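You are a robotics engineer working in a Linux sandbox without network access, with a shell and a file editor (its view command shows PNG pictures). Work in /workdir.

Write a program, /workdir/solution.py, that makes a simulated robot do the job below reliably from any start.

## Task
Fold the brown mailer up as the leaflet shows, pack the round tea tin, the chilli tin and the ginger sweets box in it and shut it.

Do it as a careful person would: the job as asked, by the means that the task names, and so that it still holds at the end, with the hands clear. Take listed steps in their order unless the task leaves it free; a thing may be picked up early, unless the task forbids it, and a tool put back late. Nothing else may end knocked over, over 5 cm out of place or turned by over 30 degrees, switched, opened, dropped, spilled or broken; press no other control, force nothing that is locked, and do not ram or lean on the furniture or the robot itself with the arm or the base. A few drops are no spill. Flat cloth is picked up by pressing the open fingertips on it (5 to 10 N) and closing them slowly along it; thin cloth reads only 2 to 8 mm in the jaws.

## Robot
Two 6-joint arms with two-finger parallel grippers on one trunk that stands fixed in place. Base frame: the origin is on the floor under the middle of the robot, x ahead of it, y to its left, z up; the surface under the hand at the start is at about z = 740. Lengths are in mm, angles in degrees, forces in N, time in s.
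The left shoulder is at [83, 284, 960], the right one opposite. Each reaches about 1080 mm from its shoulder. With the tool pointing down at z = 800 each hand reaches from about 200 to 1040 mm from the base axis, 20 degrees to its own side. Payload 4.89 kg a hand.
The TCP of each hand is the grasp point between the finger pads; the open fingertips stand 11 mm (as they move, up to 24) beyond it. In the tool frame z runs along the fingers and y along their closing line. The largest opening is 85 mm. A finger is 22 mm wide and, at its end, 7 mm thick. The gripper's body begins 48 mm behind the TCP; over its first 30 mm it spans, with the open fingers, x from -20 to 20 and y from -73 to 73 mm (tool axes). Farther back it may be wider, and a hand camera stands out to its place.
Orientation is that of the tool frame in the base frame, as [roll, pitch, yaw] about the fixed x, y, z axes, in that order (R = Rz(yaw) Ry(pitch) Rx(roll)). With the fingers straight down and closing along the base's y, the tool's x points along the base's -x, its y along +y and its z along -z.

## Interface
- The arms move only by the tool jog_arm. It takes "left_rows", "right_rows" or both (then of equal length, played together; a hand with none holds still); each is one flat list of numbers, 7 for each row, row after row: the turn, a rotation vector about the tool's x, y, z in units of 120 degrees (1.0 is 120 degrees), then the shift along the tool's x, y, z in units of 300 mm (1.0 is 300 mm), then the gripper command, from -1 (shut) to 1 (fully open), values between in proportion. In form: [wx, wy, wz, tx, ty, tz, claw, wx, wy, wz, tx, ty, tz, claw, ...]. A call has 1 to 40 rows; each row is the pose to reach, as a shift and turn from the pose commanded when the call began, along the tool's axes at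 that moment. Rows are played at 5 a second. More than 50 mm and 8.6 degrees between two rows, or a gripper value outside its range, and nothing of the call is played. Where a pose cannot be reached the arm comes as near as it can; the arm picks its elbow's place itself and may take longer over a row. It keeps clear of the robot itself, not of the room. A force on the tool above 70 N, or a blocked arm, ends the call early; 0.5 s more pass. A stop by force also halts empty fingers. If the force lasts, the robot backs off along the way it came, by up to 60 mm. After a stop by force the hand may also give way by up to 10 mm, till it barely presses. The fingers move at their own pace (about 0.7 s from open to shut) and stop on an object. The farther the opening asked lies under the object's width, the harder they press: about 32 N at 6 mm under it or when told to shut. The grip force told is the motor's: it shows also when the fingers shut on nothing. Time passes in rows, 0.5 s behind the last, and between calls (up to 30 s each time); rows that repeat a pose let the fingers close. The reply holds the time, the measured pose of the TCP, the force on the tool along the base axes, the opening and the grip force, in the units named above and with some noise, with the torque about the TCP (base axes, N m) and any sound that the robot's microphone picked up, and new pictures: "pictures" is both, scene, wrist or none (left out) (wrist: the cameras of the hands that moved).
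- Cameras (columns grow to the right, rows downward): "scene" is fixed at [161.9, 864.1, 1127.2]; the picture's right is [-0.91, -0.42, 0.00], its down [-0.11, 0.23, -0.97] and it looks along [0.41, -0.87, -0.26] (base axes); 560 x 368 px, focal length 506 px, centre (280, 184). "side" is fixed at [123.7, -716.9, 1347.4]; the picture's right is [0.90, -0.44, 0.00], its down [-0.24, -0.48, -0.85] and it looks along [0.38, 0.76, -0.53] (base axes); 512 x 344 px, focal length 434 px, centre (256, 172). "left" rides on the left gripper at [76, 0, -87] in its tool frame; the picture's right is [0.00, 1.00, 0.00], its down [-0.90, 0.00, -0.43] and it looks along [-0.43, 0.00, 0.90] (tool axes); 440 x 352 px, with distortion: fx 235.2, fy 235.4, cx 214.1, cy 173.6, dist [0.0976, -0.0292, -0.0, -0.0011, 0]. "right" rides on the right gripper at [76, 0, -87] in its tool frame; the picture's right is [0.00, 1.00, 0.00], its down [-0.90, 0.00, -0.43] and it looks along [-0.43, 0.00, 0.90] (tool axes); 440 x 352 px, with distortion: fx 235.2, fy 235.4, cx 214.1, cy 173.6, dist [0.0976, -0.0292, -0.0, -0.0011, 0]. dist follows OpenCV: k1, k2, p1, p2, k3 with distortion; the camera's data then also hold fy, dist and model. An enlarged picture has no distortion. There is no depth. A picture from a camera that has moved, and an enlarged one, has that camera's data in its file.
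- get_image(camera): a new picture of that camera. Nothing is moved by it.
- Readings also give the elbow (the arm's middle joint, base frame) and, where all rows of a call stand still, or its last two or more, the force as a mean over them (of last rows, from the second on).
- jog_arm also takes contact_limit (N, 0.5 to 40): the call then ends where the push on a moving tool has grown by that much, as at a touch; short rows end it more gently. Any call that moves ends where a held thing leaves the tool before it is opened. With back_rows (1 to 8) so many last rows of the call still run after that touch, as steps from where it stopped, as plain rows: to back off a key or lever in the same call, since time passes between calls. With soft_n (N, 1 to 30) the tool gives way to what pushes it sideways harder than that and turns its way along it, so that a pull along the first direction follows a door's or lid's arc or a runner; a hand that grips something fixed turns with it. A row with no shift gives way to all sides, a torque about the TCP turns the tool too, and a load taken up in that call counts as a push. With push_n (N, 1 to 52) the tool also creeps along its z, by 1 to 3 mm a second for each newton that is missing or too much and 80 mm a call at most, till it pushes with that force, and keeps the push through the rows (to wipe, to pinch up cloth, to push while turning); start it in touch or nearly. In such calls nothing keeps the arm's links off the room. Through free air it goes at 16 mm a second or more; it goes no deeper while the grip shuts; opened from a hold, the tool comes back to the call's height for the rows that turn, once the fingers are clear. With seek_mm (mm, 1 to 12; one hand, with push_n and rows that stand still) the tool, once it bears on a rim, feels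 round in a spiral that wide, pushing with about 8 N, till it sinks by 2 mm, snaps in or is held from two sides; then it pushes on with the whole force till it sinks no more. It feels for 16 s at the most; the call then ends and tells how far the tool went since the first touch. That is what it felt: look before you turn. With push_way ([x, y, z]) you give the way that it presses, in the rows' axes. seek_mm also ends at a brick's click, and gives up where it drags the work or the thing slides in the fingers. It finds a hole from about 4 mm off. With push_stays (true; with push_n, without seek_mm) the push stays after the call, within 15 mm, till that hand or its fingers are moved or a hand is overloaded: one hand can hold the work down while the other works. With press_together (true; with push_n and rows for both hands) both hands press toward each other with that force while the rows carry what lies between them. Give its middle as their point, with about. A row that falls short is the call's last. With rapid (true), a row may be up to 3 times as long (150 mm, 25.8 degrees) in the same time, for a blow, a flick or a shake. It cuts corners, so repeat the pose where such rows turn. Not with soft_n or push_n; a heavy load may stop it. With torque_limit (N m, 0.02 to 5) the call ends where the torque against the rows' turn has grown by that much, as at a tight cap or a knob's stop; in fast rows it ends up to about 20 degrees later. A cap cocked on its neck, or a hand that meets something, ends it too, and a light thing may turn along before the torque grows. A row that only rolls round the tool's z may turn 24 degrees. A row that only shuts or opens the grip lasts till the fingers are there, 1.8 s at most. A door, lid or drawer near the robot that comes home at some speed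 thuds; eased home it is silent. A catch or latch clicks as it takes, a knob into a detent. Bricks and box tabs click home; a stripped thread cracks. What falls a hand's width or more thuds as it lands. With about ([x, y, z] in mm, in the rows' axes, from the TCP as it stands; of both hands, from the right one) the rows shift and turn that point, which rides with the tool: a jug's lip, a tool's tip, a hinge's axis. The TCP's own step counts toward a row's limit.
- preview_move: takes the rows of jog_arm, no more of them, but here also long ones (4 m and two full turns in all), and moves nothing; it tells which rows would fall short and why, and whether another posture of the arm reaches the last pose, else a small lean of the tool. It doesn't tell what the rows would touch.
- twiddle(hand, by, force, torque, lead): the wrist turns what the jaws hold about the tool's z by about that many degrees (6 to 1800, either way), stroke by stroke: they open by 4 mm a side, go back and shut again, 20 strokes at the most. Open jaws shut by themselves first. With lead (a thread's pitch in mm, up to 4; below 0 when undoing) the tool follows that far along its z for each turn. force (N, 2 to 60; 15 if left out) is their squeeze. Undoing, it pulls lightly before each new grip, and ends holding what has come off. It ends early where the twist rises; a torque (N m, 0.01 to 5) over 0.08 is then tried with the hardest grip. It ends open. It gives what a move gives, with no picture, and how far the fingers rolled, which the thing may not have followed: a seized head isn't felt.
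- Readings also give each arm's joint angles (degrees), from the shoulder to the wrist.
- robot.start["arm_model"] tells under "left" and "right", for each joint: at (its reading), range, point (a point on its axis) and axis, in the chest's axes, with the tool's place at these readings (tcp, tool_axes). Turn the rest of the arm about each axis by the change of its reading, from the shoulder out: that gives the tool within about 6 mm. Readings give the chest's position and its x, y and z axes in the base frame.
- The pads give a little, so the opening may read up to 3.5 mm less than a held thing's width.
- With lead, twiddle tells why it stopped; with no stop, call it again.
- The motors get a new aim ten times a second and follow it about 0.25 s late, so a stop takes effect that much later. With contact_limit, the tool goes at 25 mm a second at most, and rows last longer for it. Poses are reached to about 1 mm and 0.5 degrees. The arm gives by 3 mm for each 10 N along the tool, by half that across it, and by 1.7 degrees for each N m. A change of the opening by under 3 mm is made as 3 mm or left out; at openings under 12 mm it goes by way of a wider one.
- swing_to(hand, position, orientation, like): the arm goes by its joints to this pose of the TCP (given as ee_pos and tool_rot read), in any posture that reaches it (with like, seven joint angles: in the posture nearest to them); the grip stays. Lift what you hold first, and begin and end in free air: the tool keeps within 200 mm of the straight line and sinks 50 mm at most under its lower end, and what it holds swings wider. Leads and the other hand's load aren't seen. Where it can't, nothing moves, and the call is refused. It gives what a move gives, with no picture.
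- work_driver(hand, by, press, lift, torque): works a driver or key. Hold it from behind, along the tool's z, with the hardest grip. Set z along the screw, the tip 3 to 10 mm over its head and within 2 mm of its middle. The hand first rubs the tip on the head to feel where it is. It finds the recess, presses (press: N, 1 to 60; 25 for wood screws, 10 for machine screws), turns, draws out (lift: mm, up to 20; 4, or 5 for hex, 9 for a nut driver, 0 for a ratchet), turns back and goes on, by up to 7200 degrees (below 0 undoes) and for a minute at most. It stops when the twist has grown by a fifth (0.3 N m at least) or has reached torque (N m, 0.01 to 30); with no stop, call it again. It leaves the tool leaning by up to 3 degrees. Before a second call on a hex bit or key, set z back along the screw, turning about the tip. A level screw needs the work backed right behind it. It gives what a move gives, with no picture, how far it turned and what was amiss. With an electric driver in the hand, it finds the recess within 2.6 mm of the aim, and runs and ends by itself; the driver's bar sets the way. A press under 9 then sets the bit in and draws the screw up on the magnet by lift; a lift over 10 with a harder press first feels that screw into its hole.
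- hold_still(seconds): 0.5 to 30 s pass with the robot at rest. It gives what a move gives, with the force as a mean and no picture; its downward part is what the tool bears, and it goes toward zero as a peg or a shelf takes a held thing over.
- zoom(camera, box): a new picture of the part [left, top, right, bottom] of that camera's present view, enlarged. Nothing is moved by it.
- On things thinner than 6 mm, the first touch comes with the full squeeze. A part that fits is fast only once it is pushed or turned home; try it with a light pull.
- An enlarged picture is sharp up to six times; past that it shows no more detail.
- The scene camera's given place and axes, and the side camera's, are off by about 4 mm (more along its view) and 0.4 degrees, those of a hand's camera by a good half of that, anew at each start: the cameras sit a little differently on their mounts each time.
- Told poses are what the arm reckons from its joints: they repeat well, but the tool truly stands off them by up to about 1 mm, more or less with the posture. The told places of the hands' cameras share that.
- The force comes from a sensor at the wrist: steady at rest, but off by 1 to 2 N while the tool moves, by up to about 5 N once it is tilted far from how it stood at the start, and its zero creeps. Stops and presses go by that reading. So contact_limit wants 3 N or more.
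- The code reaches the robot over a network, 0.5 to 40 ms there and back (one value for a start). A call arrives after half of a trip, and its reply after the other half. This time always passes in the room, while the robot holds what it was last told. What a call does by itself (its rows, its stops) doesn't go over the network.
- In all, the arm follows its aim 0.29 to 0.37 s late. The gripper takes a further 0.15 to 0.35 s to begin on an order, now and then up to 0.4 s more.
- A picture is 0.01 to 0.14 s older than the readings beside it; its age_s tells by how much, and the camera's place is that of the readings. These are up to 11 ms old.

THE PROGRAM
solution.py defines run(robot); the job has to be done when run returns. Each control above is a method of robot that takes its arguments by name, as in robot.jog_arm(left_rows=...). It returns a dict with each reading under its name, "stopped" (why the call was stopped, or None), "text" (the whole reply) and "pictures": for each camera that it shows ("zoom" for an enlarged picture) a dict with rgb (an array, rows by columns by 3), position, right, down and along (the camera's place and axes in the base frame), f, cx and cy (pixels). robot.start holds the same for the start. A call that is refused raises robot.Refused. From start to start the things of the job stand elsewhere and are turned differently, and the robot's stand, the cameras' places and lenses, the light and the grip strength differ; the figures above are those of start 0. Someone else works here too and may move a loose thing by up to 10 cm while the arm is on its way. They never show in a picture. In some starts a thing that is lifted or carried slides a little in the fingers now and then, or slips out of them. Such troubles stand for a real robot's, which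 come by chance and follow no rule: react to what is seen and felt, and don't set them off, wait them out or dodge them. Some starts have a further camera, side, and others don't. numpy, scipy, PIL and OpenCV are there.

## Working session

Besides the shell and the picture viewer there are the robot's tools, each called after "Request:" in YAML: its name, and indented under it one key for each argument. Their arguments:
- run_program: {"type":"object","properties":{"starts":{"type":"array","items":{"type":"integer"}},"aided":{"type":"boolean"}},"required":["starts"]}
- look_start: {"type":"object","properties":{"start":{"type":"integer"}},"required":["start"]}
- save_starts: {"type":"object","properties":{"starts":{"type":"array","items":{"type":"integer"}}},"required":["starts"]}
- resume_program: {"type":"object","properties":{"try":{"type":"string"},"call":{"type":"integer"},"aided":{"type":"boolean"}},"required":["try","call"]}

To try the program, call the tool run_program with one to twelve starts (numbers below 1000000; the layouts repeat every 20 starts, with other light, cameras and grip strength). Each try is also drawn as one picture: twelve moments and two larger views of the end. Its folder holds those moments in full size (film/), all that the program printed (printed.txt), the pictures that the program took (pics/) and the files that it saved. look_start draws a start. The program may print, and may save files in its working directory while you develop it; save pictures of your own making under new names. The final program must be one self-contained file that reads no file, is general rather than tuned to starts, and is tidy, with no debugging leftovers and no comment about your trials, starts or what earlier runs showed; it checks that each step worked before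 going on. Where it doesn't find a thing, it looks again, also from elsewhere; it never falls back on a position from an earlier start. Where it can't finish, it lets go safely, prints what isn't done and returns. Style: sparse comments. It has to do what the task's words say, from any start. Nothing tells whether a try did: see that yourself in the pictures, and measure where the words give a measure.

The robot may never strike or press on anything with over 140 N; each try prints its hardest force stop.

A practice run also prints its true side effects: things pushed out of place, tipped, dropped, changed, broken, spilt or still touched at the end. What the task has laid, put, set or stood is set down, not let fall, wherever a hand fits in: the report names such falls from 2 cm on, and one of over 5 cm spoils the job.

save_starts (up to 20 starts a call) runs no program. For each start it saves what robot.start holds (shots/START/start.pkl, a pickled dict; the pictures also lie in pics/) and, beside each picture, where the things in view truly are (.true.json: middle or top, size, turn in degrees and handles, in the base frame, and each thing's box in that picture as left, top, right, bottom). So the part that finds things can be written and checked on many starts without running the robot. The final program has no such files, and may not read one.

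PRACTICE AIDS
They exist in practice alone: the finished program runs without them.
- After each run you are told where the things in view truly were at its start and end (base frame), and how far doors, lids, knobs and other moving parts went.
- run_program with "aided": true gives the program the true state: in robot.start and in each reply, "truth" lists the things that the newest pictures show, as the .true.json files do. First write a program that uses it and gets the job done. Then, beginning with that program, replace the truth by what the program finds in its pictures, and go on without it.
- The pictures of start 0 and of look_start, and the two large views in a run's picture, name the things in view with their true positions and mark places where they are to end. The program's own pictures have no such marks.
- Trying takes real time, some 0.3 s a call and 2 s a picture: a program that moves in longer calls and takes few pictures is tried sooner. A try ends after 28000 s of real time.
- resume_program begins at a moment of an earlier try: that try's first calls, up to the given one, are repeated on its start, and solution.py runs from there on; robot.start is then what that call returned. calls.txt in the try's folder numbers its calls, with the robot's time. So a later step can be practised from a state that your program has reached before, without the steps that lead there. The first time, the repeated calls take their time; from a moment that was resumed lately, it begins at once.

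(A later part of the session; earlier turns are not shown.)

View /workdir/v/scene_b.png

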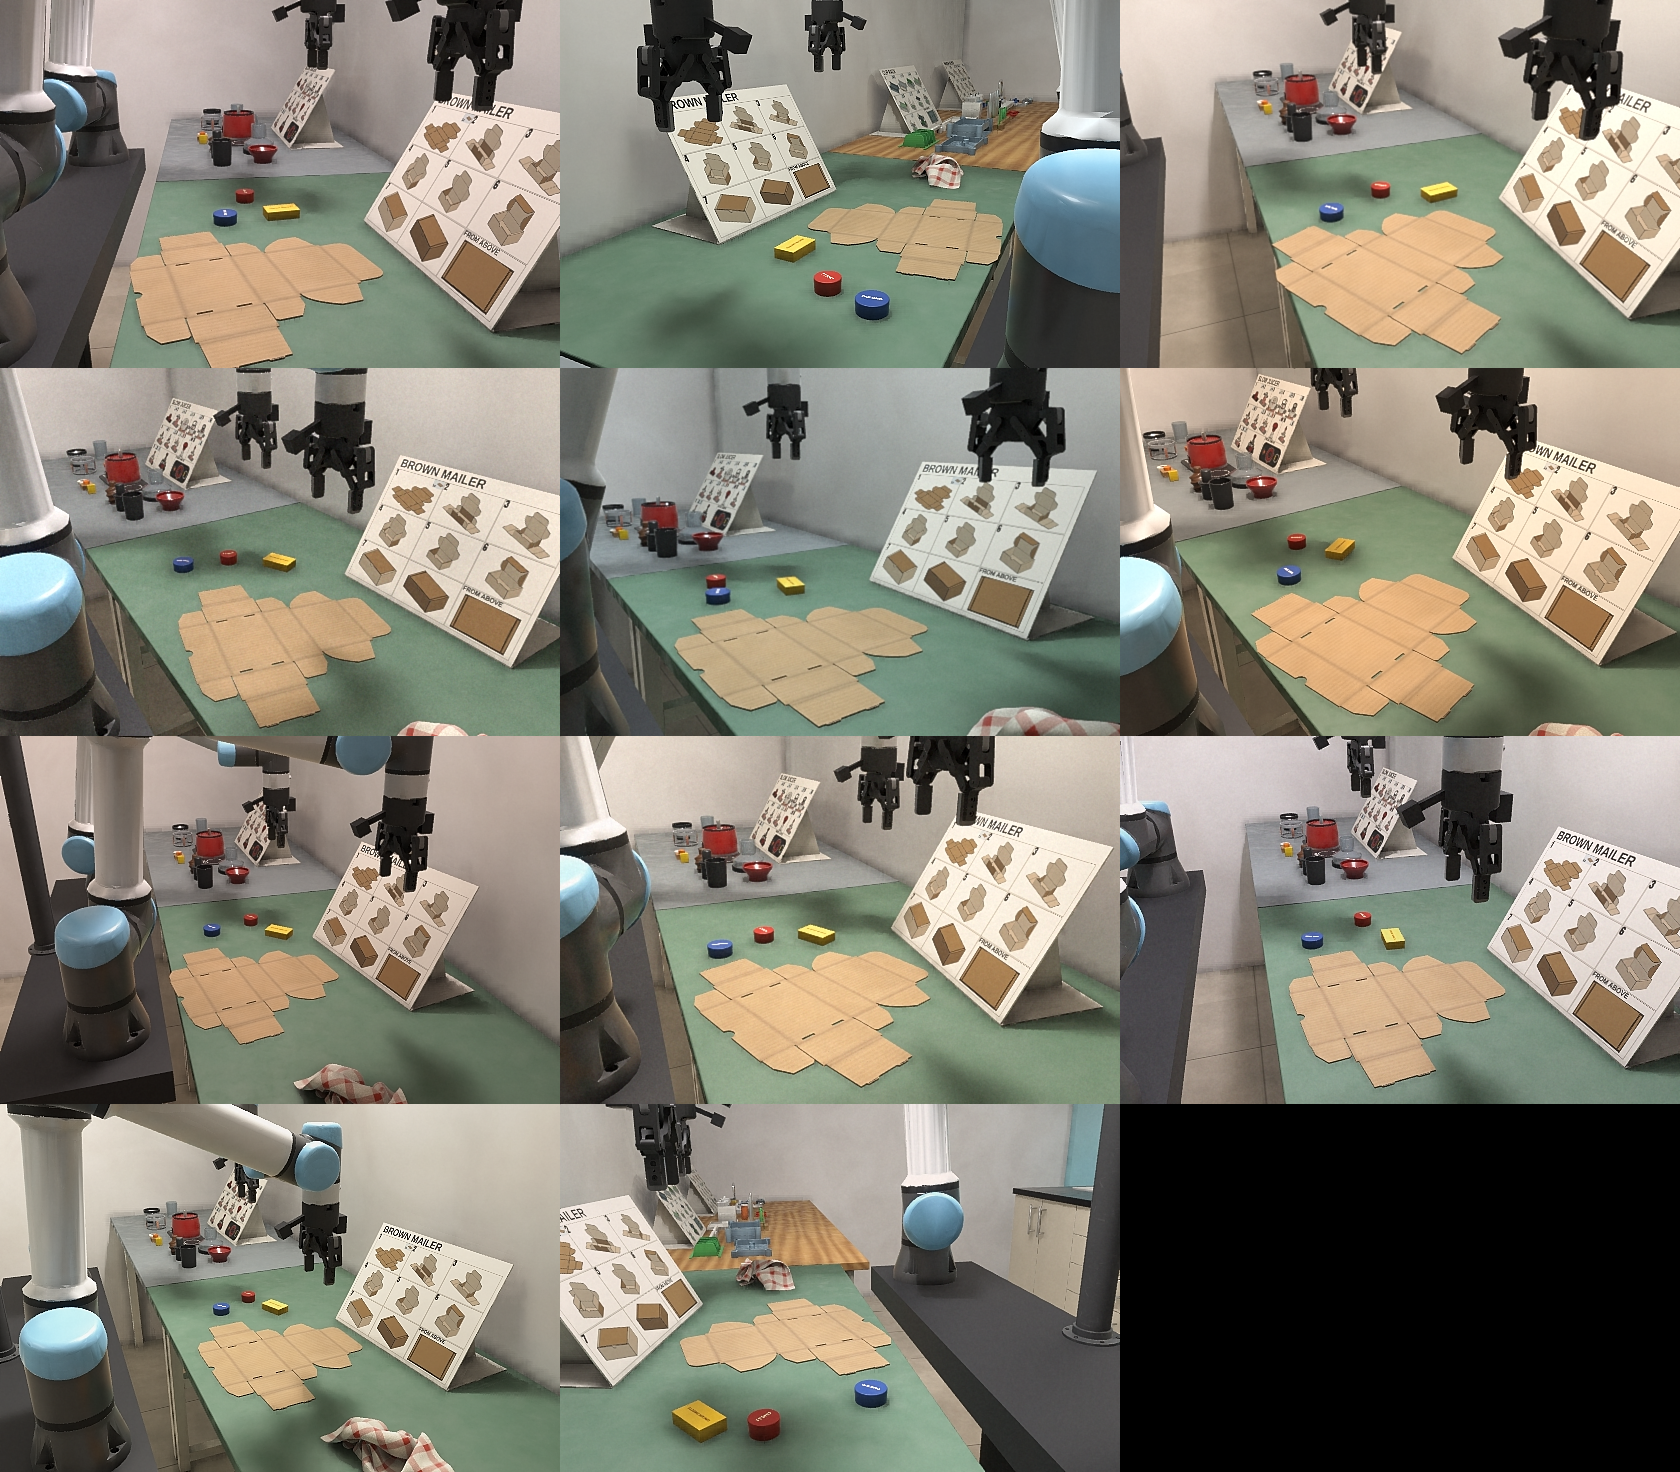

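```bash
cd /workdir; cat > solution.py <<'E'
import numpy as np, os, pickle
from scipy.spatial.transform import Rotation as Rot
from PIL import Image

def pose(r, h):
    return np.array(r[h+'_ee_pos'], float), Rot.from_euler('xyz', r[h+'_tool_rot'], degrees=True).as_matrix()

def go(robot, r, h, p, R, g=1.0, **kw):
    p0, R0 = pose(r, h)
    w = Rot.from_matrix(R0.T @ R).as_rotvec(degrees=True)
    d = R0.T @ (np.array(p) - p0)
    n = int(max(np.linalg.norm(d)/40, np.linalg.norm(w)/7)) + 1
    rows = []
    for i in range(1, n+1):
        rows += list(w*i/n/120) + list(d*i/n/300) + [g]
    return robot.jog_arm(**{h+'_rows': [float(x) for x in rows]}, **kw)

def run(robot):
    r = robot.start
    print(os.getcwd(), [k for k in r])
    print([a for a in dir(robot) if not a.startswith('_')])
    D = np.diag([-1., 1, -1])
    for i, b in enumerate([[370,90,470,190],[440,90,540,190],[480,100,560,200],[370,160,470,260],[440,160,540,260],[370,200,560,340]]):
        z = robot.zoom(camera='scene', box=b)
    print(z['text'], {k: (v if k!='rgb' else v.shape) for k, v in z['pictures']['zoom'].items()})
    Ry = lambda a: Rot.from_euler('y', a, degrees=True).as_matrix()
    r = go(robot, r, 'right', [430, -160, 1020], Ry(25.5) @ D, pictures='wrist')
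    print(r['text'])
    for t in r.get('truth', []): print(t)
    for b in [[0,0,220,176],[220,0,440,176],[110,80,330,256],[0,120,220,296],[220,120,440,296]]:
        robot.zoom(camera='right', box=b)
    Rz = lambda a: Rot.from_euler('z', a, degrees=True).as_matrix()
    r = go(robot, r, 'right', [480, -160, 1020], Rz(90)@ D, pictures='wrist')
    r = go(robot, r, 'right', [480, -160, 1020], Rz(180)@ D, pictures='wrist')
    print(r['text'])
    r = go(robot, r, 'right', [520, -160, 1020], Ry(-75)@Rz(180)@ D, pictures='wrist')
    print(r['text'])
    for b in [[60,0,220,128],[200,0,360,128],[60,90,220,218],[200,90,360,218]]:
        robot.zoom(camera='right', box=b)
E
```

```text
(no output)
```

Request:
run_program:
  starts: [1]
  aided: true

```text
start 1: the program ran to its end; ended at 12 s after 19 calls; force stops 0; side effects: none; picture: runs/002_start1/film.png
truly, at the start (base frame, mm): brown mailer middle [326.0, -143.0, 741.0], turned -96.0 degrees; round tea tin middle [383.0, 135.0, 751.0], turned 86.0 degrees; brown mailer inside top [330.0, -144.0, 743.0], turned -96.0 degrees; chilli tin middle [463.0, 154.0, 752.0], turned 150.0 degrees; ginger sweets box middle [562.0, 127.0, 750.0], turned -12.0 degrees; mailer leaflet middle [766.0, -160.0, 873.0], turned -94.0 degrees; brown mailer right lid wing middle [482.0, -258.0, 741.0], turned to 0.0 degrees (shut 90.0, open 0.0); brown mailer tuck flap middle [568.0, -167.0, 741.0], turned to -0.0 degrees (shut 90.0, open 0.0); brown mailer lid middle [491.0, -159.0, 741.0], turned to -0.0 degrees (shut 90.0, open 0.0); brown mailer right back ear middle [397.0, -259.0, 741.0], turned to 0.0 degrees (shut 90.0, open 0.0); brown mailer back wall middle [409.0, -151.0, 741.0],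 turned to -0.0 degrees (shut 90.0, open 0.0); brown mailer left lid wing middle [501.0, -61.0, 741.0], turned to 0.0 degrees (shut 90.0, open 0.0); brown mailer right outer wall middle [315.0, -261.0, 741.0], turned to -0.0 degrees (shut 90.0, open 0.0); brown mailer right wall top middle [311.0, -294.0, 741.0], turned to 0.0 degrees (shut 90.0, open 0.0); brown mailer right inner wall middle [308.0, -326.0, 741.0], turned to 0.0 degrees (shut 90.0, open 0.0); brown mailer left back ear middle [418.0, -43.0, 741.0], turned to 0.0 degrees (shut 90.0, open 0.0)
truly, at the end (base frame, mm): brown mailer middle [326.0, -143.0, 741.0], turned -96.0 degrees; round tea tin middle [383.0, 135.0, 751.0], turned 86.0 degrees; brown mailer inside top [330.0, -144.0, 743.0], turned -96.0 degrees; chilli tin middle [463.0, 154.0, 752.0], turned 150.0 degrees; ginger sweets box middle [562.0, 127.0, 750.0], turned -12.0 degrees; brown mailer lid middle [491.0, -159.0, 741.0], turned to -0.0 degrees (shut 90.0, open 0.0); brown mailer tuck flap middle [568.0, -167.0, 741.0], turned to -0.0 degrees (shut 90.0, open 0.0); brown mailer left lid wing middle [501.0, -61.0, 741.0], turned to 0.0 degrees (shut 90.0, open 0.0); brown mailer right lid wing middle [482.0, -258.0, 741.0], turned to 0.0 degrees (shut 90.0, open 0.0); brown mailer back wall middle [409.0, -151.0, 741.0], turned to -0.0 degrees (shut 90.0, open 0.0); mailer leaflet middle [766.0, -160.0, 873.0], turned -94.0 degrees; brown mailer left back ear middle [418.0, -43.0, 741.0], turned to 0.0 degrees (shut 90.0, open 0.0); brown mailer right back ear middle [397.0, -259.0, 741.0], turned to 0.0 degrees (shut 90.0, open 0.0); brown mailer left outer wall middle [337.0, -26.0, 741.0], turned to -0.0 degrees (shut 90.0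, open 0.0); brown mailer right outer wall middle [315.0, -261.0, 741.0], turned to -0.0 degrees (shut 90.0, open 0.0); brown mailer left wall top middle [340.0, 7.0, 741.0], turned to 0.0 degrees (shut 90.0, open 0.0)
truly, parts that move: brown mailer right lid wing turns from 90 (shut) to 0 (open) degrees: 0 at the start, 0 to 0 on the way, 0 at the end; brown mailer tuck flap turns from 90 (shut) to 0 (open) degrees: -0 at the start, -0 to -0 on the way, -0 at the end; brown mailer lid turns from 90 (shut) to 0 (open) degrees: -0 at the start, -0 to -0 on the way, -0 at the end; brown mailer right back ear turns from 90 (shut) to 0 (open) degrees: 0 at the start, 0 to 0 on the way, 0 at the end; brown mailer back wall turns from 90 (shut) to 0 (open) degrees: -0 at the start, -0 to -0 on the way, -0 at the end; brown mailer left lid wing turns from 90 (shut) to 0 (open) degrees: 0 at the start, 0 to 0 on the way, 0 at the end; brown mailer right outer wall turns from 90 (shut) to 0 (open) degrees: -0 at the start, -0 to -0 on the way, -0 at the end; brown mailer right wall top turns from 90 (shut) to 0 (open) degrees: 0 at the start, 0 to 0 on the way, 0 at the end
3.0, 741.0], 'now': 0.0, 'shut_open': [90.0, 0.0]}
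{'name': 'brown mailer tuck flap', 'centre': [568.0, -167.0, 741.0], 'handles': [[586.0, -169.0, 741.0]], 'moves': 'turns', 'axis': [-0.1, -1.0, 0.0], 'pivot': [542.0, -164.0, 741.0], 'now': -0.0, 'shut_open': [90.0, 0.0]}
{'name': 'brown mailer right outer wall', 'centre': [315.0, -261.0, 741.0], 'moves': 'turns', 'axis': [-1.0, 0.1, 0.0], 'pivot': [317.0, -231.0, 741.0], 'now': -0.0, 'shut_open': [90.0, 0.0]}
{'name': 'brown mailer left outer wall', 'centre': [337.0, -26.0, 741.0], 'moves': 'turns', 'axis': [1.0, -0.1, 0.0], 'pivot': [334.0, -56.0, 741.0], 'now': -0.0, 'shut_open': [90.0, 0.0]}
{'name': 'brown mailer right wall top', 'centre': [311.0, -294.0, 741.0], 'moves': 'turns', 'axis': [-1.0, 0.1, 0.0], 'pivot': [312.0, -290.0, 741.0], 'now': 0.0, 'shut_open': [90.0, 0.0]}
{'name': 'brown mailer front wall', 'centre': [243.0, -135.0, 741.0], 'moves': 'turns', 'axis': [0.1, 1.0, 0.0], 'pivot': [272.0, -138.0, 741.0], 'now': 0.0, 'shut_open': [90.0, 0.0]}
time: 8.8
left_ee_pos: [622.8, 288.9, 1082.2]
left_tool_rot: [180.0, 0.0, -180.0]
left_force: [0.0, 0.3, -0.4]
left_moment: [-0.03, 0.02, 0.01]
left_opening: 85.2
left_finger_force: 0.1
left_joint angles: [-0.3, 10.0, 0.0, 88.0, 98.0, 90.0, -0.3]
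left_elbow: [134.1, 413.0, 1378.9]
right_ee_pos: [479.7, -160.2, 1019.8]
right_tool_rot: [180.0, -0.1, 0.2]
right_force: [-0.1, 0.5, 0.1]
right_moment: [-0.07, -0.03, 0.0]
right_opening: 85.2
right_finger_force: 0.1
right_joint angles: [16.0, 0.4, 0.0, 108.0, 108.4, 90.0, -164.2]
right_elbow: [61.1, -413.1, 1385.1]
right joints allow a turn about the tool's z of: [340.0, -10.0]
chest position: [-0.0, -0.1, 959.9]
chest axes: [[1.0, 0.0, 0.0], [0.0, 1.0, 0.0], [0.0, 0.0, 1.0]]
time: 11.8
left_ee_pos: [622.8, 288.9, 1082.1]
left_tool_rot: [180.0, 0.0, -180.0]
left_force: [0.1, 0.0, -0.1]
left_moment: [0.0, 0.01, 0.01]
left_opening: 85.2
left_finger_force: 0.1
left_joint angles: [-0.3, 10.0, 0.0, 88.0, 98.0, 90.0, -0.3]
left_elbow: [134.1, 413.0, 1378.9]
right_ee_pos: [520.4, -159.9, 1020.2]
right_tool_rot: [-179.8, -74.8, -0.1]
right_force: [3.1, -1.4, -0.3]
right_moment: [0.19, 0.05, 0.32]
right_opening: 85.2
right_finger_force: 0.0
right_joint angles: [26.0, 21.3, 0.0, 138.7, 233.1, 115.0, -172.7]
right_elbow: [195.9, -345.9, 1356.1]
right joints allow a turn about the tool's z of: [340.0, 0.0]
chest position: [0.1, -0.1, 959.9]
chest axes: [[1.0, 0.0001, -0.0001], [-0.0001, 1.0, 0.0], [0.0001, 0.0, 1.0]]
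```

```bash
cd /workdir; ls -R runs; head -c 2500 runs/002_start1/printed.txt; cat runs/002_start1/calls.txt
```

```text
runs:
002_start1

runs/002_start1:
calls.txt
film
film.png
pics
printed.txt
solution.py

runs/002_start1/film:
00_0s.png
01_0s.png
02_6s.png
03_6s.png
04_6s.png
05_6s.png
06_12s.png
07_12s.png
08_12s.png
09_12s.png
10_12s.png
11_12s.png

runs/002_start1/pics:
000_left.json
000_left.png
000_right.json
000_right.png
000_scene.json
000_scene.png
000_side.json
000_side.png
001_zoom.json
001_zoom.png
002_zoom.json
002_zoom.png
003_zoom.json
003_zoom.png
004_zoom.json
004_zoom.png
005_zoom.json
005_zoom.png
006_zoom.json
006_zoom.png
007_right.json
007_right.png
008_zoom.json
008_zoom.png
009_zoom.json
009_zoom.png
010_zoom.json
010_zoom.png
011_zoom.json
011_zoom.png
012_zoom.json
012_zoom.png
013_right.json
013_right.png
015_right.json
015_right.png
016_right.json
016_right.png
018_zoom.json
018_zoom.png
019_zoom.json
019_zoom.png
020_zoom.json
020_zoom.png
021_zoom.json
021_zoom.png
/workdir/runs/002_start1 ['stopped', 'text', 'time', 'left_ee_pos', 'left_tool_rot', 'left_force', 'left_moment', 'left_opening', 'left_finger_force', 'left_joint angles', 'left_elbow', 'right_ee_pos', 'right_tool_rot', 'right_force', 'right_moment', 'right_opening', 'right_finger_force', 'right_joint angles', 'right_elbow', 'chest position', 'chest axes', 'truth', 'pictures', 'arm_model']
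['Refused', 'start']
2.63 times; it has an f, cx and cy of its own {'position': array([ 247.2, -851. , 1114.4]), 'right': array([ 0.9669, -0.255 ,  0.    ]), 'down': array([-0.0715, -0.2712, -0.9599]), 'along': array([ 0.2448,  0.9281, -0.2805]), 'f': 1328.8, 'cx': -176.0, 'cy': -42.1, 'age_s': 0.067, 'rgb': (368, 560, 3)}
time: 1.9
left_ee_pos: [622.6, 288.9, 1082.3]
left_tool_rot: [180.0, 0.0, -180.0]
left_force: [-0.3, -0.1, 0.0]
left_moment: [0.02, -0.03, 0.0]
left_opening: 85.2
left_finger_force: 0.0
left_joint angles: [-0.3, 10.0, 0.0, 88.0, 98.0, 90.0, -0.3]
left_elbow: [134.1, 413.0, 1378.9]
right_ee_pos: [430.2, -159.9, 1020.3]
right_tool_rot: [-179.8, -25.3, -179.9]
right_force: [-1.4, 0.0, 1.6]
right_moment: [-0.01, -0.3, -0.03]
right_opening: 85.2
right_finger_force: 0.2
right_joint angles: [14.5, 7.3, 0.0, 97.6, 80.2, 84.0, 13.1]
right_elbow: [111.2, -400.0, 1382.0]
right joints allow a turn about the tool's z of: [160.0, -180.0]
chest position: [-0.1, -0.1, 959.9]
chest axes: [[1.0, 0.0, 0.0001], [0.0, 1.0, 0.0], [-0.0001, 0.0, 1.0]]
{'name': 'brown mailer', 'centre': [326.0, -143.0, 741.0], 'size': [176.0, 108.0, 3.0], 'yaw': -96.0, 'tilt': 0, 'foot_top_z': [740.0, 743.0]}
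{'name': 'round tea tin', 'centre': [383.0, 135.0, 751.0], 'size': [49.0, 49.0, 22.0], 'yaw': 86.0, 'tilt': 0, 'foot_top_z': [740.0, 762.0]}
{'name': 'brown mailer inside', 'top': [330.0, -144.0, 743.0], 'size': [132.0, 81.0], 'yaw': -96.0}
{'name': 'chilli tin', 'centre': [463.0, 154.0, 752.0], 'size': [43.0, 43.0, 24.0], 'yaw': 150.0, 'tilt': 0, 'foot_top_z': [740.0, 764.0]}
{'name': 'ginger sweets box', 'centre': [562.0, 127.0, 750.0], 'size': [70.0, 42.0, 20.0], 'yaw': -12.0, 'tilt': 0, 'foot_top_z': [740.0, 760.0]}
{'name': 'brown mailer back wall', 'centre': [409.0, -151.0, 741.0], 'moves': 'turns', 'axis': [-0.1, -1.0, 0.0], 'pivot': [380.0, -149.0, 741.0], 'now': -0.0, 'shut_open': [90.0, 0.0]}
{'name': 'brown mailer lid', 'centre': [491.0, -159.0, 741.0], 'moves': 'turns', 'axis': [-0.1, -1.0, 0.0], 'pivot': [438.0, -154.0, 741.0], 'now': -0.0, 'shut_open': [90.0, 0.0]}
{'name':1 0.1 s zoom
2 0.1 s zoom
3 0.1 s zoom
4 0.2 s zoom
5 0.2 s zoom
6 0.2 s zoom
7 1.9 s jog_arm
8 1.9 s zoom
9 2.0 s zoom
10 2.0 s zoom
11 2.0 s zoom
12 2.1 s zoom
13 5.5 s jog_arm
14 8.8 s jog_arm
15 11.8 s jog_arm
16 11.8 s zoom
17 11.8 s zoom
18 11.9 s zoom
19 11.9 s zoom
```

View /workdir/runs/002_start1/film.png

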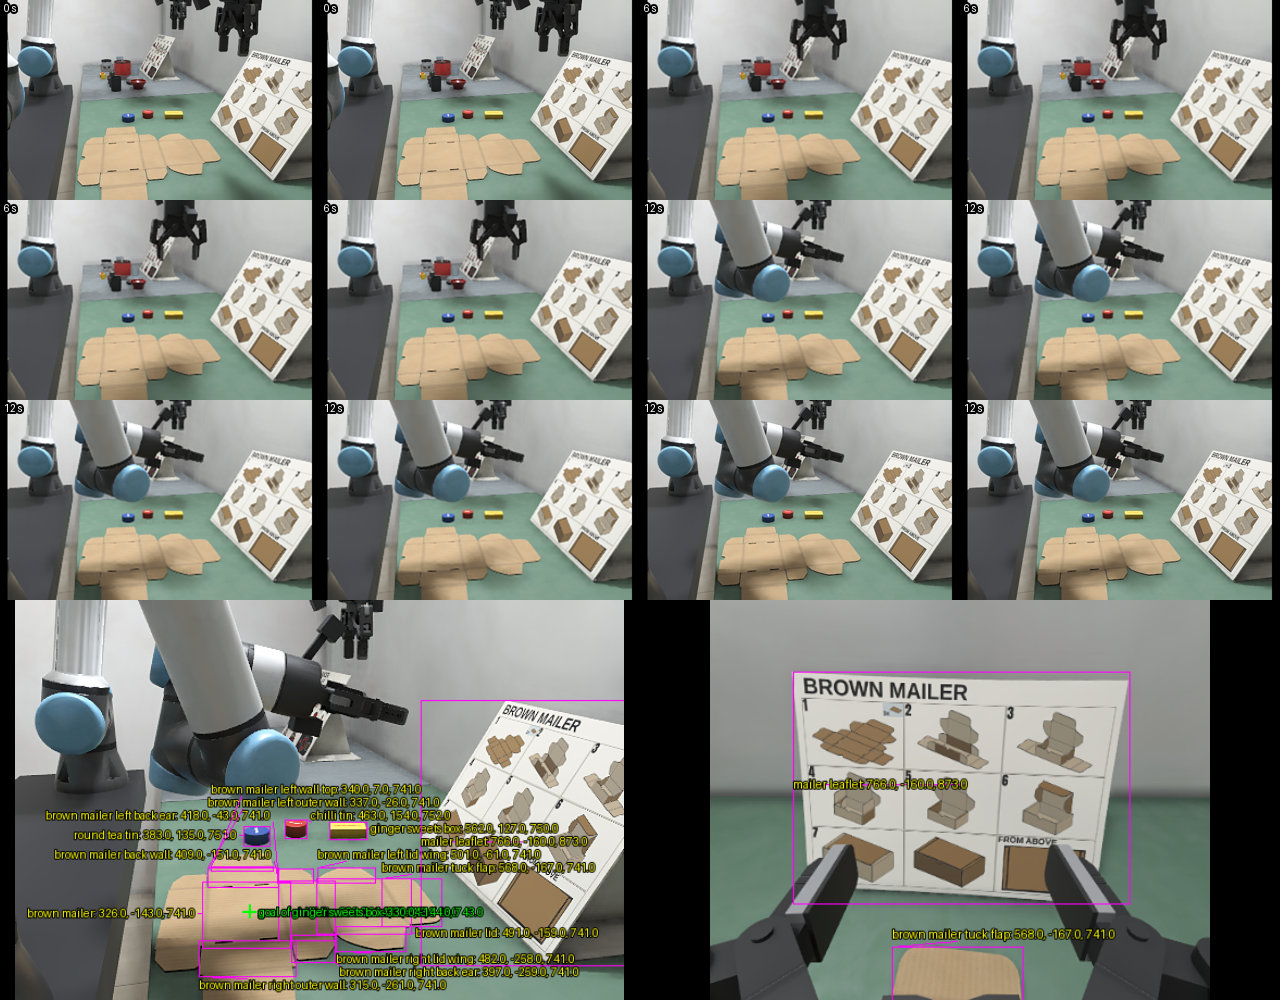

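```bash
cd /workdir; cat > mont.py <<'E'
import sys
from PIL import Image, ImageDraw
def mont(files,out,cols=3,scale=1.0):
    ims=[Image.open(f).convert('RGB') for f in files]
    w=max(i.width for i in ims);h=max(i.height for i in ims)
    w=int(w*scale);h=int(h*scale)
    rows=(len(ims)+cols-1)//cols
    W=Image.new('RGB',(w*min(cols,len(ims)),h*rows))
    for k,(i,f) in enumerate(zip(ims,files)):
        i=i.resize((int(i.width*scale),int(i.height*scale)),Image.LANCZOS)
        d=ImageDraw.Draw(i);t=f.split('/')[-1][:-4];d.rectangle([0,0,6*len(t)+4,12],fill=(0,0,0));d.text((2,0),t,fill=(255,255,0))
        W.paste(i,((k%cols)*w,(k//cols)*h))
    W.save(out)
if __name__=='__main__':
    mont(sys.argv[4:],sys.argv[1],int(sys.argv[2]),float(sys.argv[3]))
E
P=runs/002_start1/pics; python3 mont.py v/m.png 2 1.7 $P/018_zoom.png $P/019_zoom.png $P/020_zoom.png $P/021_zoom.png;  python3 mont.py v/m2.png 3 1.2 $P/007_right.png $P/008_zoom.png $P/009_zoom.png $P/010_zoom.png $P/011_zoom.png $P/012_zoom.png
```

```text
(no output)
```

View /workdir/v/m.png

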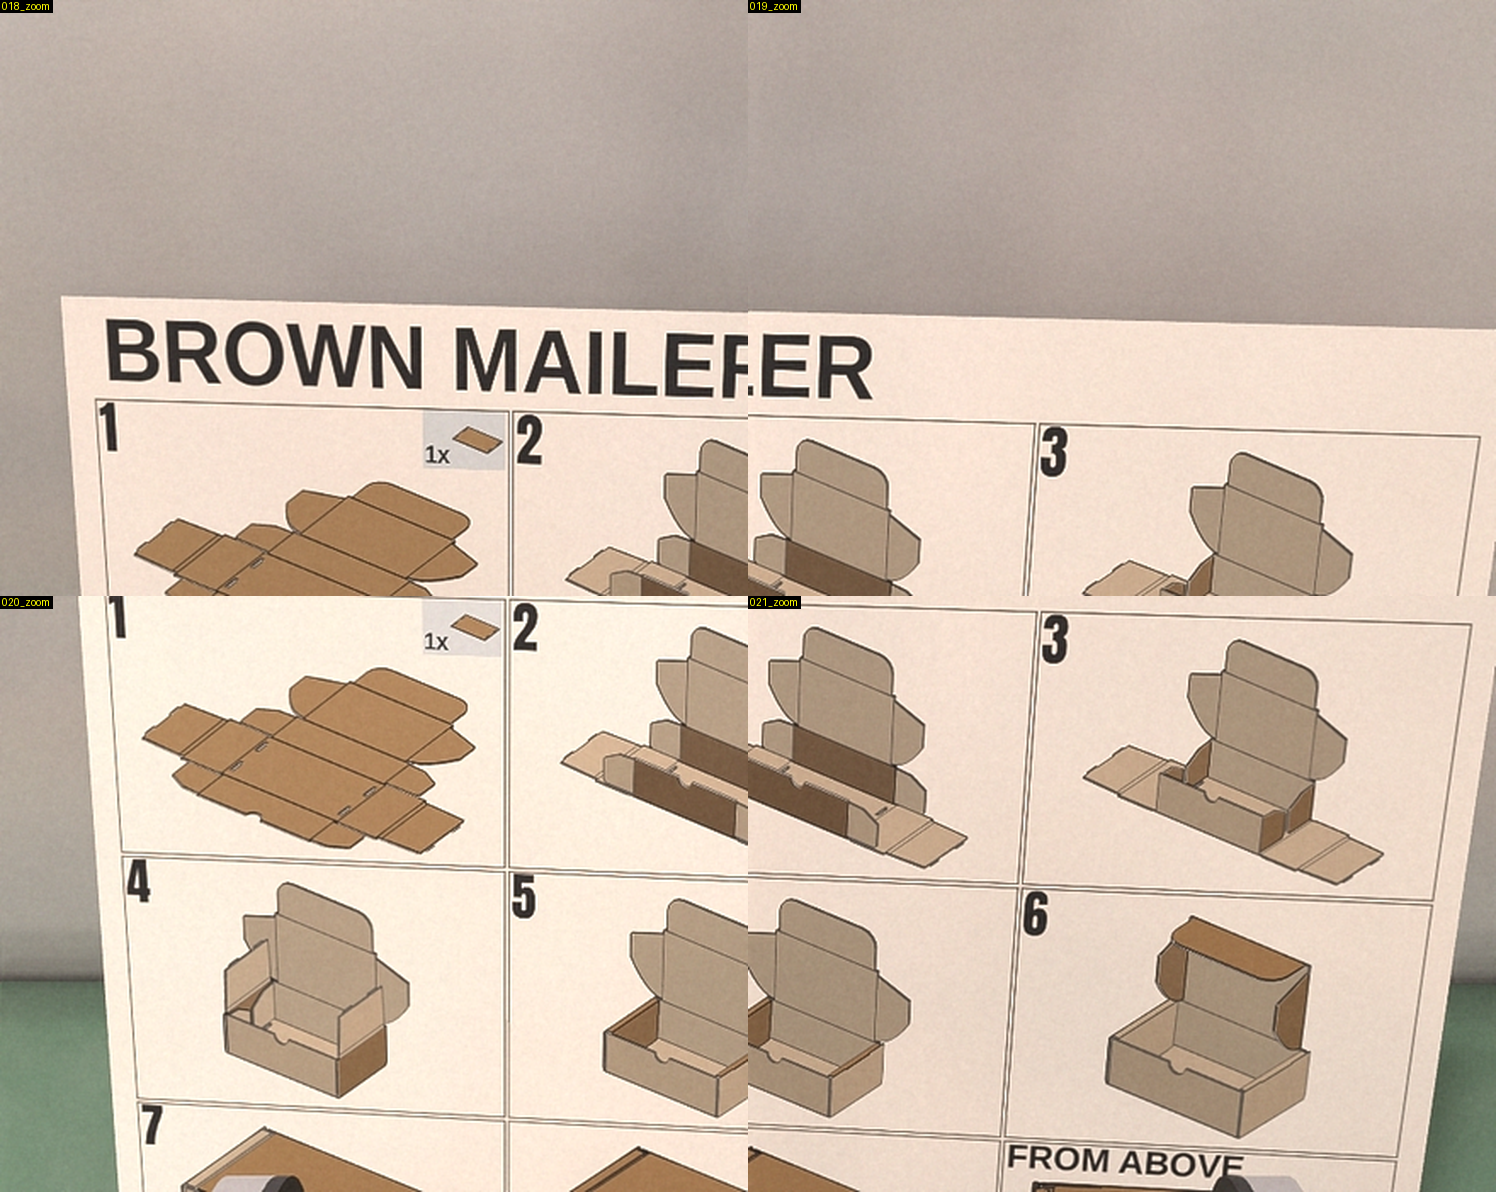

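View /workdir/v/m2.png

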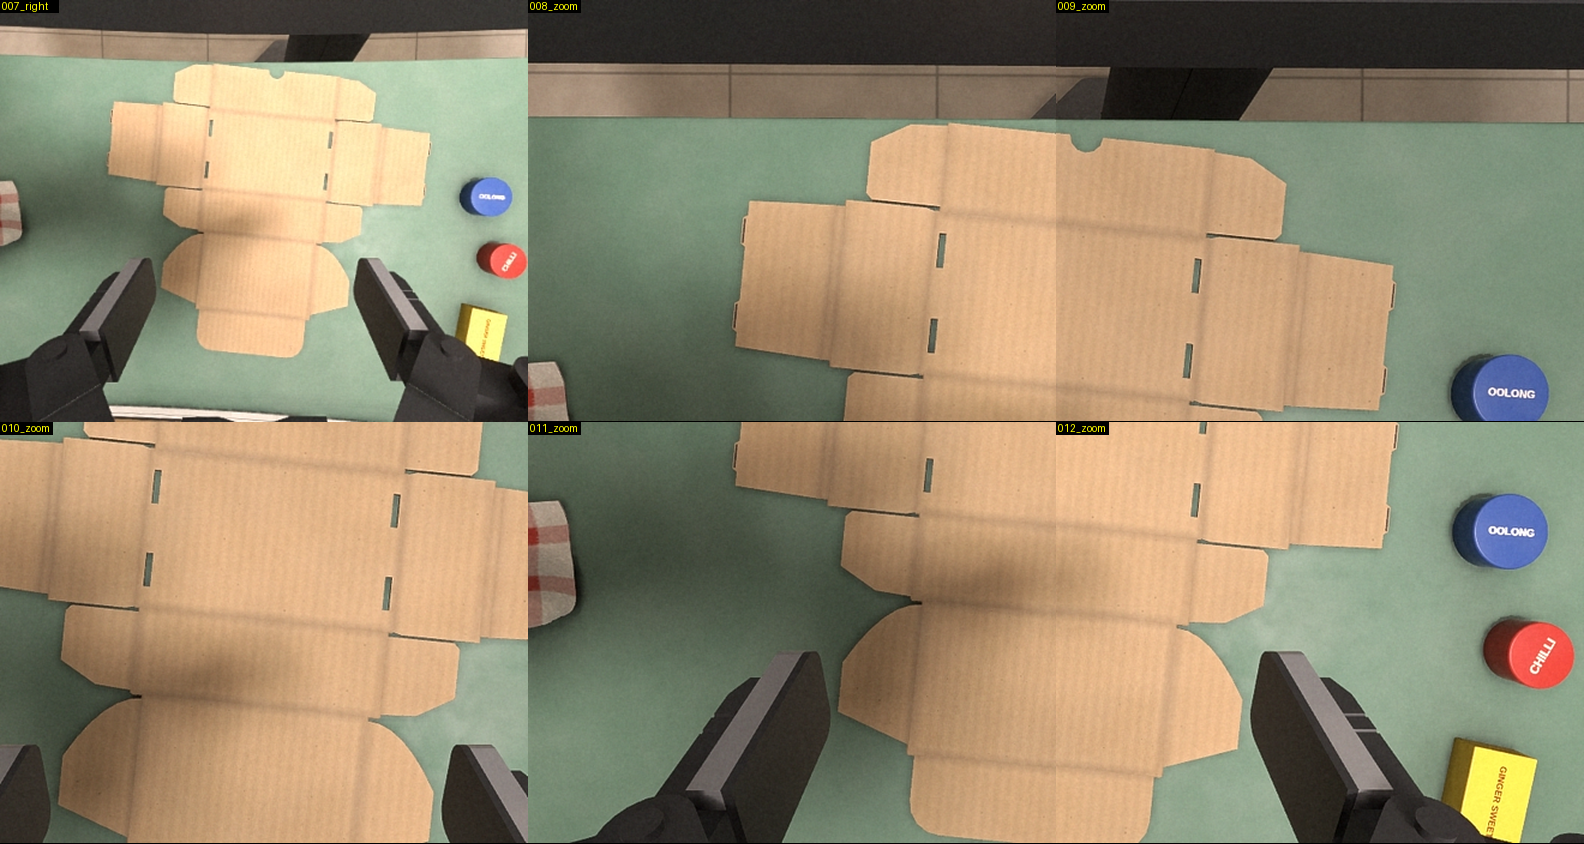

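```bash
cd /workdir; cat > geo.py <<'E'
import json,glob,pickle,numpy as np,collections
A=collections.defaultdict(lambda:collections.defaultdict(list))
for s in range(20):
    T={}
    for f in glob.glob(f'shots/{s}/pics/*.true.json'):
        for t in json.load(open(f))['things']: T[t['name']]=t
    m=T['brown mailer'];c=np.array(m['centre'])
    v=np.array(T['brown mailer tuck flap']['centre'])-c if 'brown mailer tuck flap' in T else None
    a=np.radians(m['yaw']) if v is None else np.arctan2(v[1],v[0])-np.pi/2
    R=np.array([[np.cos(a),-np.sin(a),0],[np.sin(a),np.cos(a),0],[0,0,1]])
    for n,t in T.items():
        l=lambda p:R.T@(np.array(p)-c)
        if 'pivot' in t:
            A[n]['c'].append(l(t['centre']));A[n]['p'].append(l(t['pivot']))
            for h in t.get('handles',[]):A[n]['h'].append(l(h))
        elif 'centre' in t: A[n]['c'].append(l(t['centre']))
        else: A[n]['c'].append(l(t['top']))
for n in sorted(A):
    print(n,len(A[n]['c']),{k:np.round(np.mean(v,0)[:2],1).tolist() for k,v in A[n].items()}, np.round(np.min(A[n]['c'],0)[:2]),np.round(np.max(A[n]['c'],0)[:2]))
E
python3 geo.py
cat > rect.py <<'E'
import json,numpy as np,cv2
from PIL import Image
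def load(f):
    p=json.load(open(f+'.json'));p['rgb']=np.array(Image.open(f+'.png').convert('RGB'));return p
def project(p,P):
    d=np.asarray(P,float)-np.array(p['position'])
    z=d@np.array(p['along']);x=d@np.array(p['right'])/z;y=d@np.array(p['down'])/z
    if p.get('dist') is not None:
        k1,k2,p1,p2,k3=p['dist'];r2=x*x+y*y;s=1+k1*r2+k2*r2*r2+k3*r2**3
        x,y=x*s+2*p1*x*y+p2*(r2+2*x*x),y*s+p1*(r2+2*y*y)+2*p2*x*y
    return np.stack([p['f']*x+p['cx'],p.get('fy',p['f'])*y+p['cy']],-1)
def rect(p,c,yaw,xr,yr,s,z=743):
    X,Y=np.meshgrid(np.arange(xr[0],xr[1],1/s),np.arange(yr[1],yr[0],-1/s))
    a=np.radians(yaw)
    P=np.stack([c[0]+X*np.cos(a)-Y*np.sin(a),c[1]+X*np.sin(a)+Y*np.cos(a),X*0+z],-1)
    uv=(project(p,P)-0.5).astype(np.float32)
    return cv2.remap(p['rgb'],uv[...,0],uv[...,1],cv2.INTER_CUBIC)
if __name__=='__main__':
    out=None
    for k in (8,9,11,12,10):
        im=rect(load(f'runs/002_start1/pics/{k:03d}_zoom'),(326,-143.3),-95.7,(-230,230),(-130,290),3)
        out=im if out is None else np.where((cv2.erode((im.sum(2)>0).astype(np.uint8),np.ones((9,9)))>0)[...,None],im,out)
    out=np.ascontiguousarray(out)
    for x in range(-220,230,20):
        for y in range(-120,290,20):
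            cv2.circle(out,((x+230)*3,(290-y)*3),2 if x and y else 3,(0,0,255),-1)
    Image.fromarray(out).save('v/m.png')
E
python3 rect.py
```

```text
brown mailer 20 {'c': [0.0, 0.0]} [0. 0.] [0. 0.]
brown mailer back wall 19 {'c': [-0.2, 83.7], 'p': [-0.1, 54.0]} [-1. 83.] [ 1. 84.]
brown mailer front wall 2 {'c': [0.0, -83.2], 'p': [-0.2, -54.1]} [ -0. -83.] [  0. -83.]
brown mailer inside 20 {'c': [-0.2, 3.9]} [-1.  3.] [1. 4.]
brown mailer left back ear 13 {'c': [-108.6, 82.2], 'p': [-85.0, 84.2], 'h': [-127.0, 78.3]} [-109.   81.] [-108.   83.]
brown mailer left inner wall 5 {'c': [-183.1, 0.0], 'p': [-154.0, -0.2], 'h': [-204.2, -0.3]} [-183.   -1.] [-183.    1.]
brown mailer left lid wing 18 {'c': [-98.6, 165.9], 'p': [-77.1, 163.7], 'h': [-118.9, 176.9]} [-99. 165.] [-98. 167.]
brown mailer left outer wall 1 {'c': [-118.4, -0.1], 'p': [-88.3, 0.0]} [-118.   -0.] [-118.   -0.]
brown mailer left wall top 4 {'c': [-150.8, -0.0], 'p': [-147.4, -0.3]} [-151.   -0.] [-151.    0.]
brown mailer lid 19 {'c': [0.1, 165.5], 'p': [0.1, 112.9]} [ -1. 165.] [  1. 166.]
brown mailer right back ear 20 {'c': [108.6, 81.9], 'p': [84.9, 84.0], 'h': [126.8, 78.1]} [108.  81.] [109.  83.]
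brown mailer right front ear 5 {'c': [108.6, -82.4], 'p': [84.8, -84.4], 'h': [126.9, -78.7]} [108. -83.] [109. -82.]
brown mailer right inner wall 17 {'c': [183.0, -0.2], 'p': [154.1, -0.4], 'h': [204.2, -0.4]} [182.  -1.] [184.   0.]
brown mailer right lid wing 20 {'c': [98.7, 165.8], 'p': [77.0, 163.7], 'h': [118.9, 176.7]} [ 98. 165.] [ 99. 167.]
brown mailer right outer wall 17 {'c': [117.9, -0.1], 'p': [88.2, -0.2]} [117.  -1.] [119.   1.]
brown mailer right wall top 17 {'c': [150.7, -0.3], 'p': [147.2, -0.1]} [150.  -1.] [152.   0.]
brown mailer tuck flap 19 {'c': [0.0, 243.5], 'p': [-0.0, 217.3], 'h': [0.0, 261.5]} [ -0. 243.] [  0. 244.]
chilli tin 20 {'c': [-333.9, 113.7]} [-398.  -42.] [-215.  269.]
feed hopper 1 {'c': [-755.0, 292.9]} [-755.  293.] [-755.  293.]
ginger sweets box 20 {'c': [-243.4, 201.4]} [-358.   34.] [-111.  332.]
mailer leaflet 19 {'c': [44.8, 408.2]} [-122.  321.] [246. 459.]
round tea tin 20 {'c': [-279.6, 16.5]} [-345. -109.] [-215.  125.]
tea towel 4 {'c': [443.0, 67.6]} [431.  32.] [468. 109.]
```

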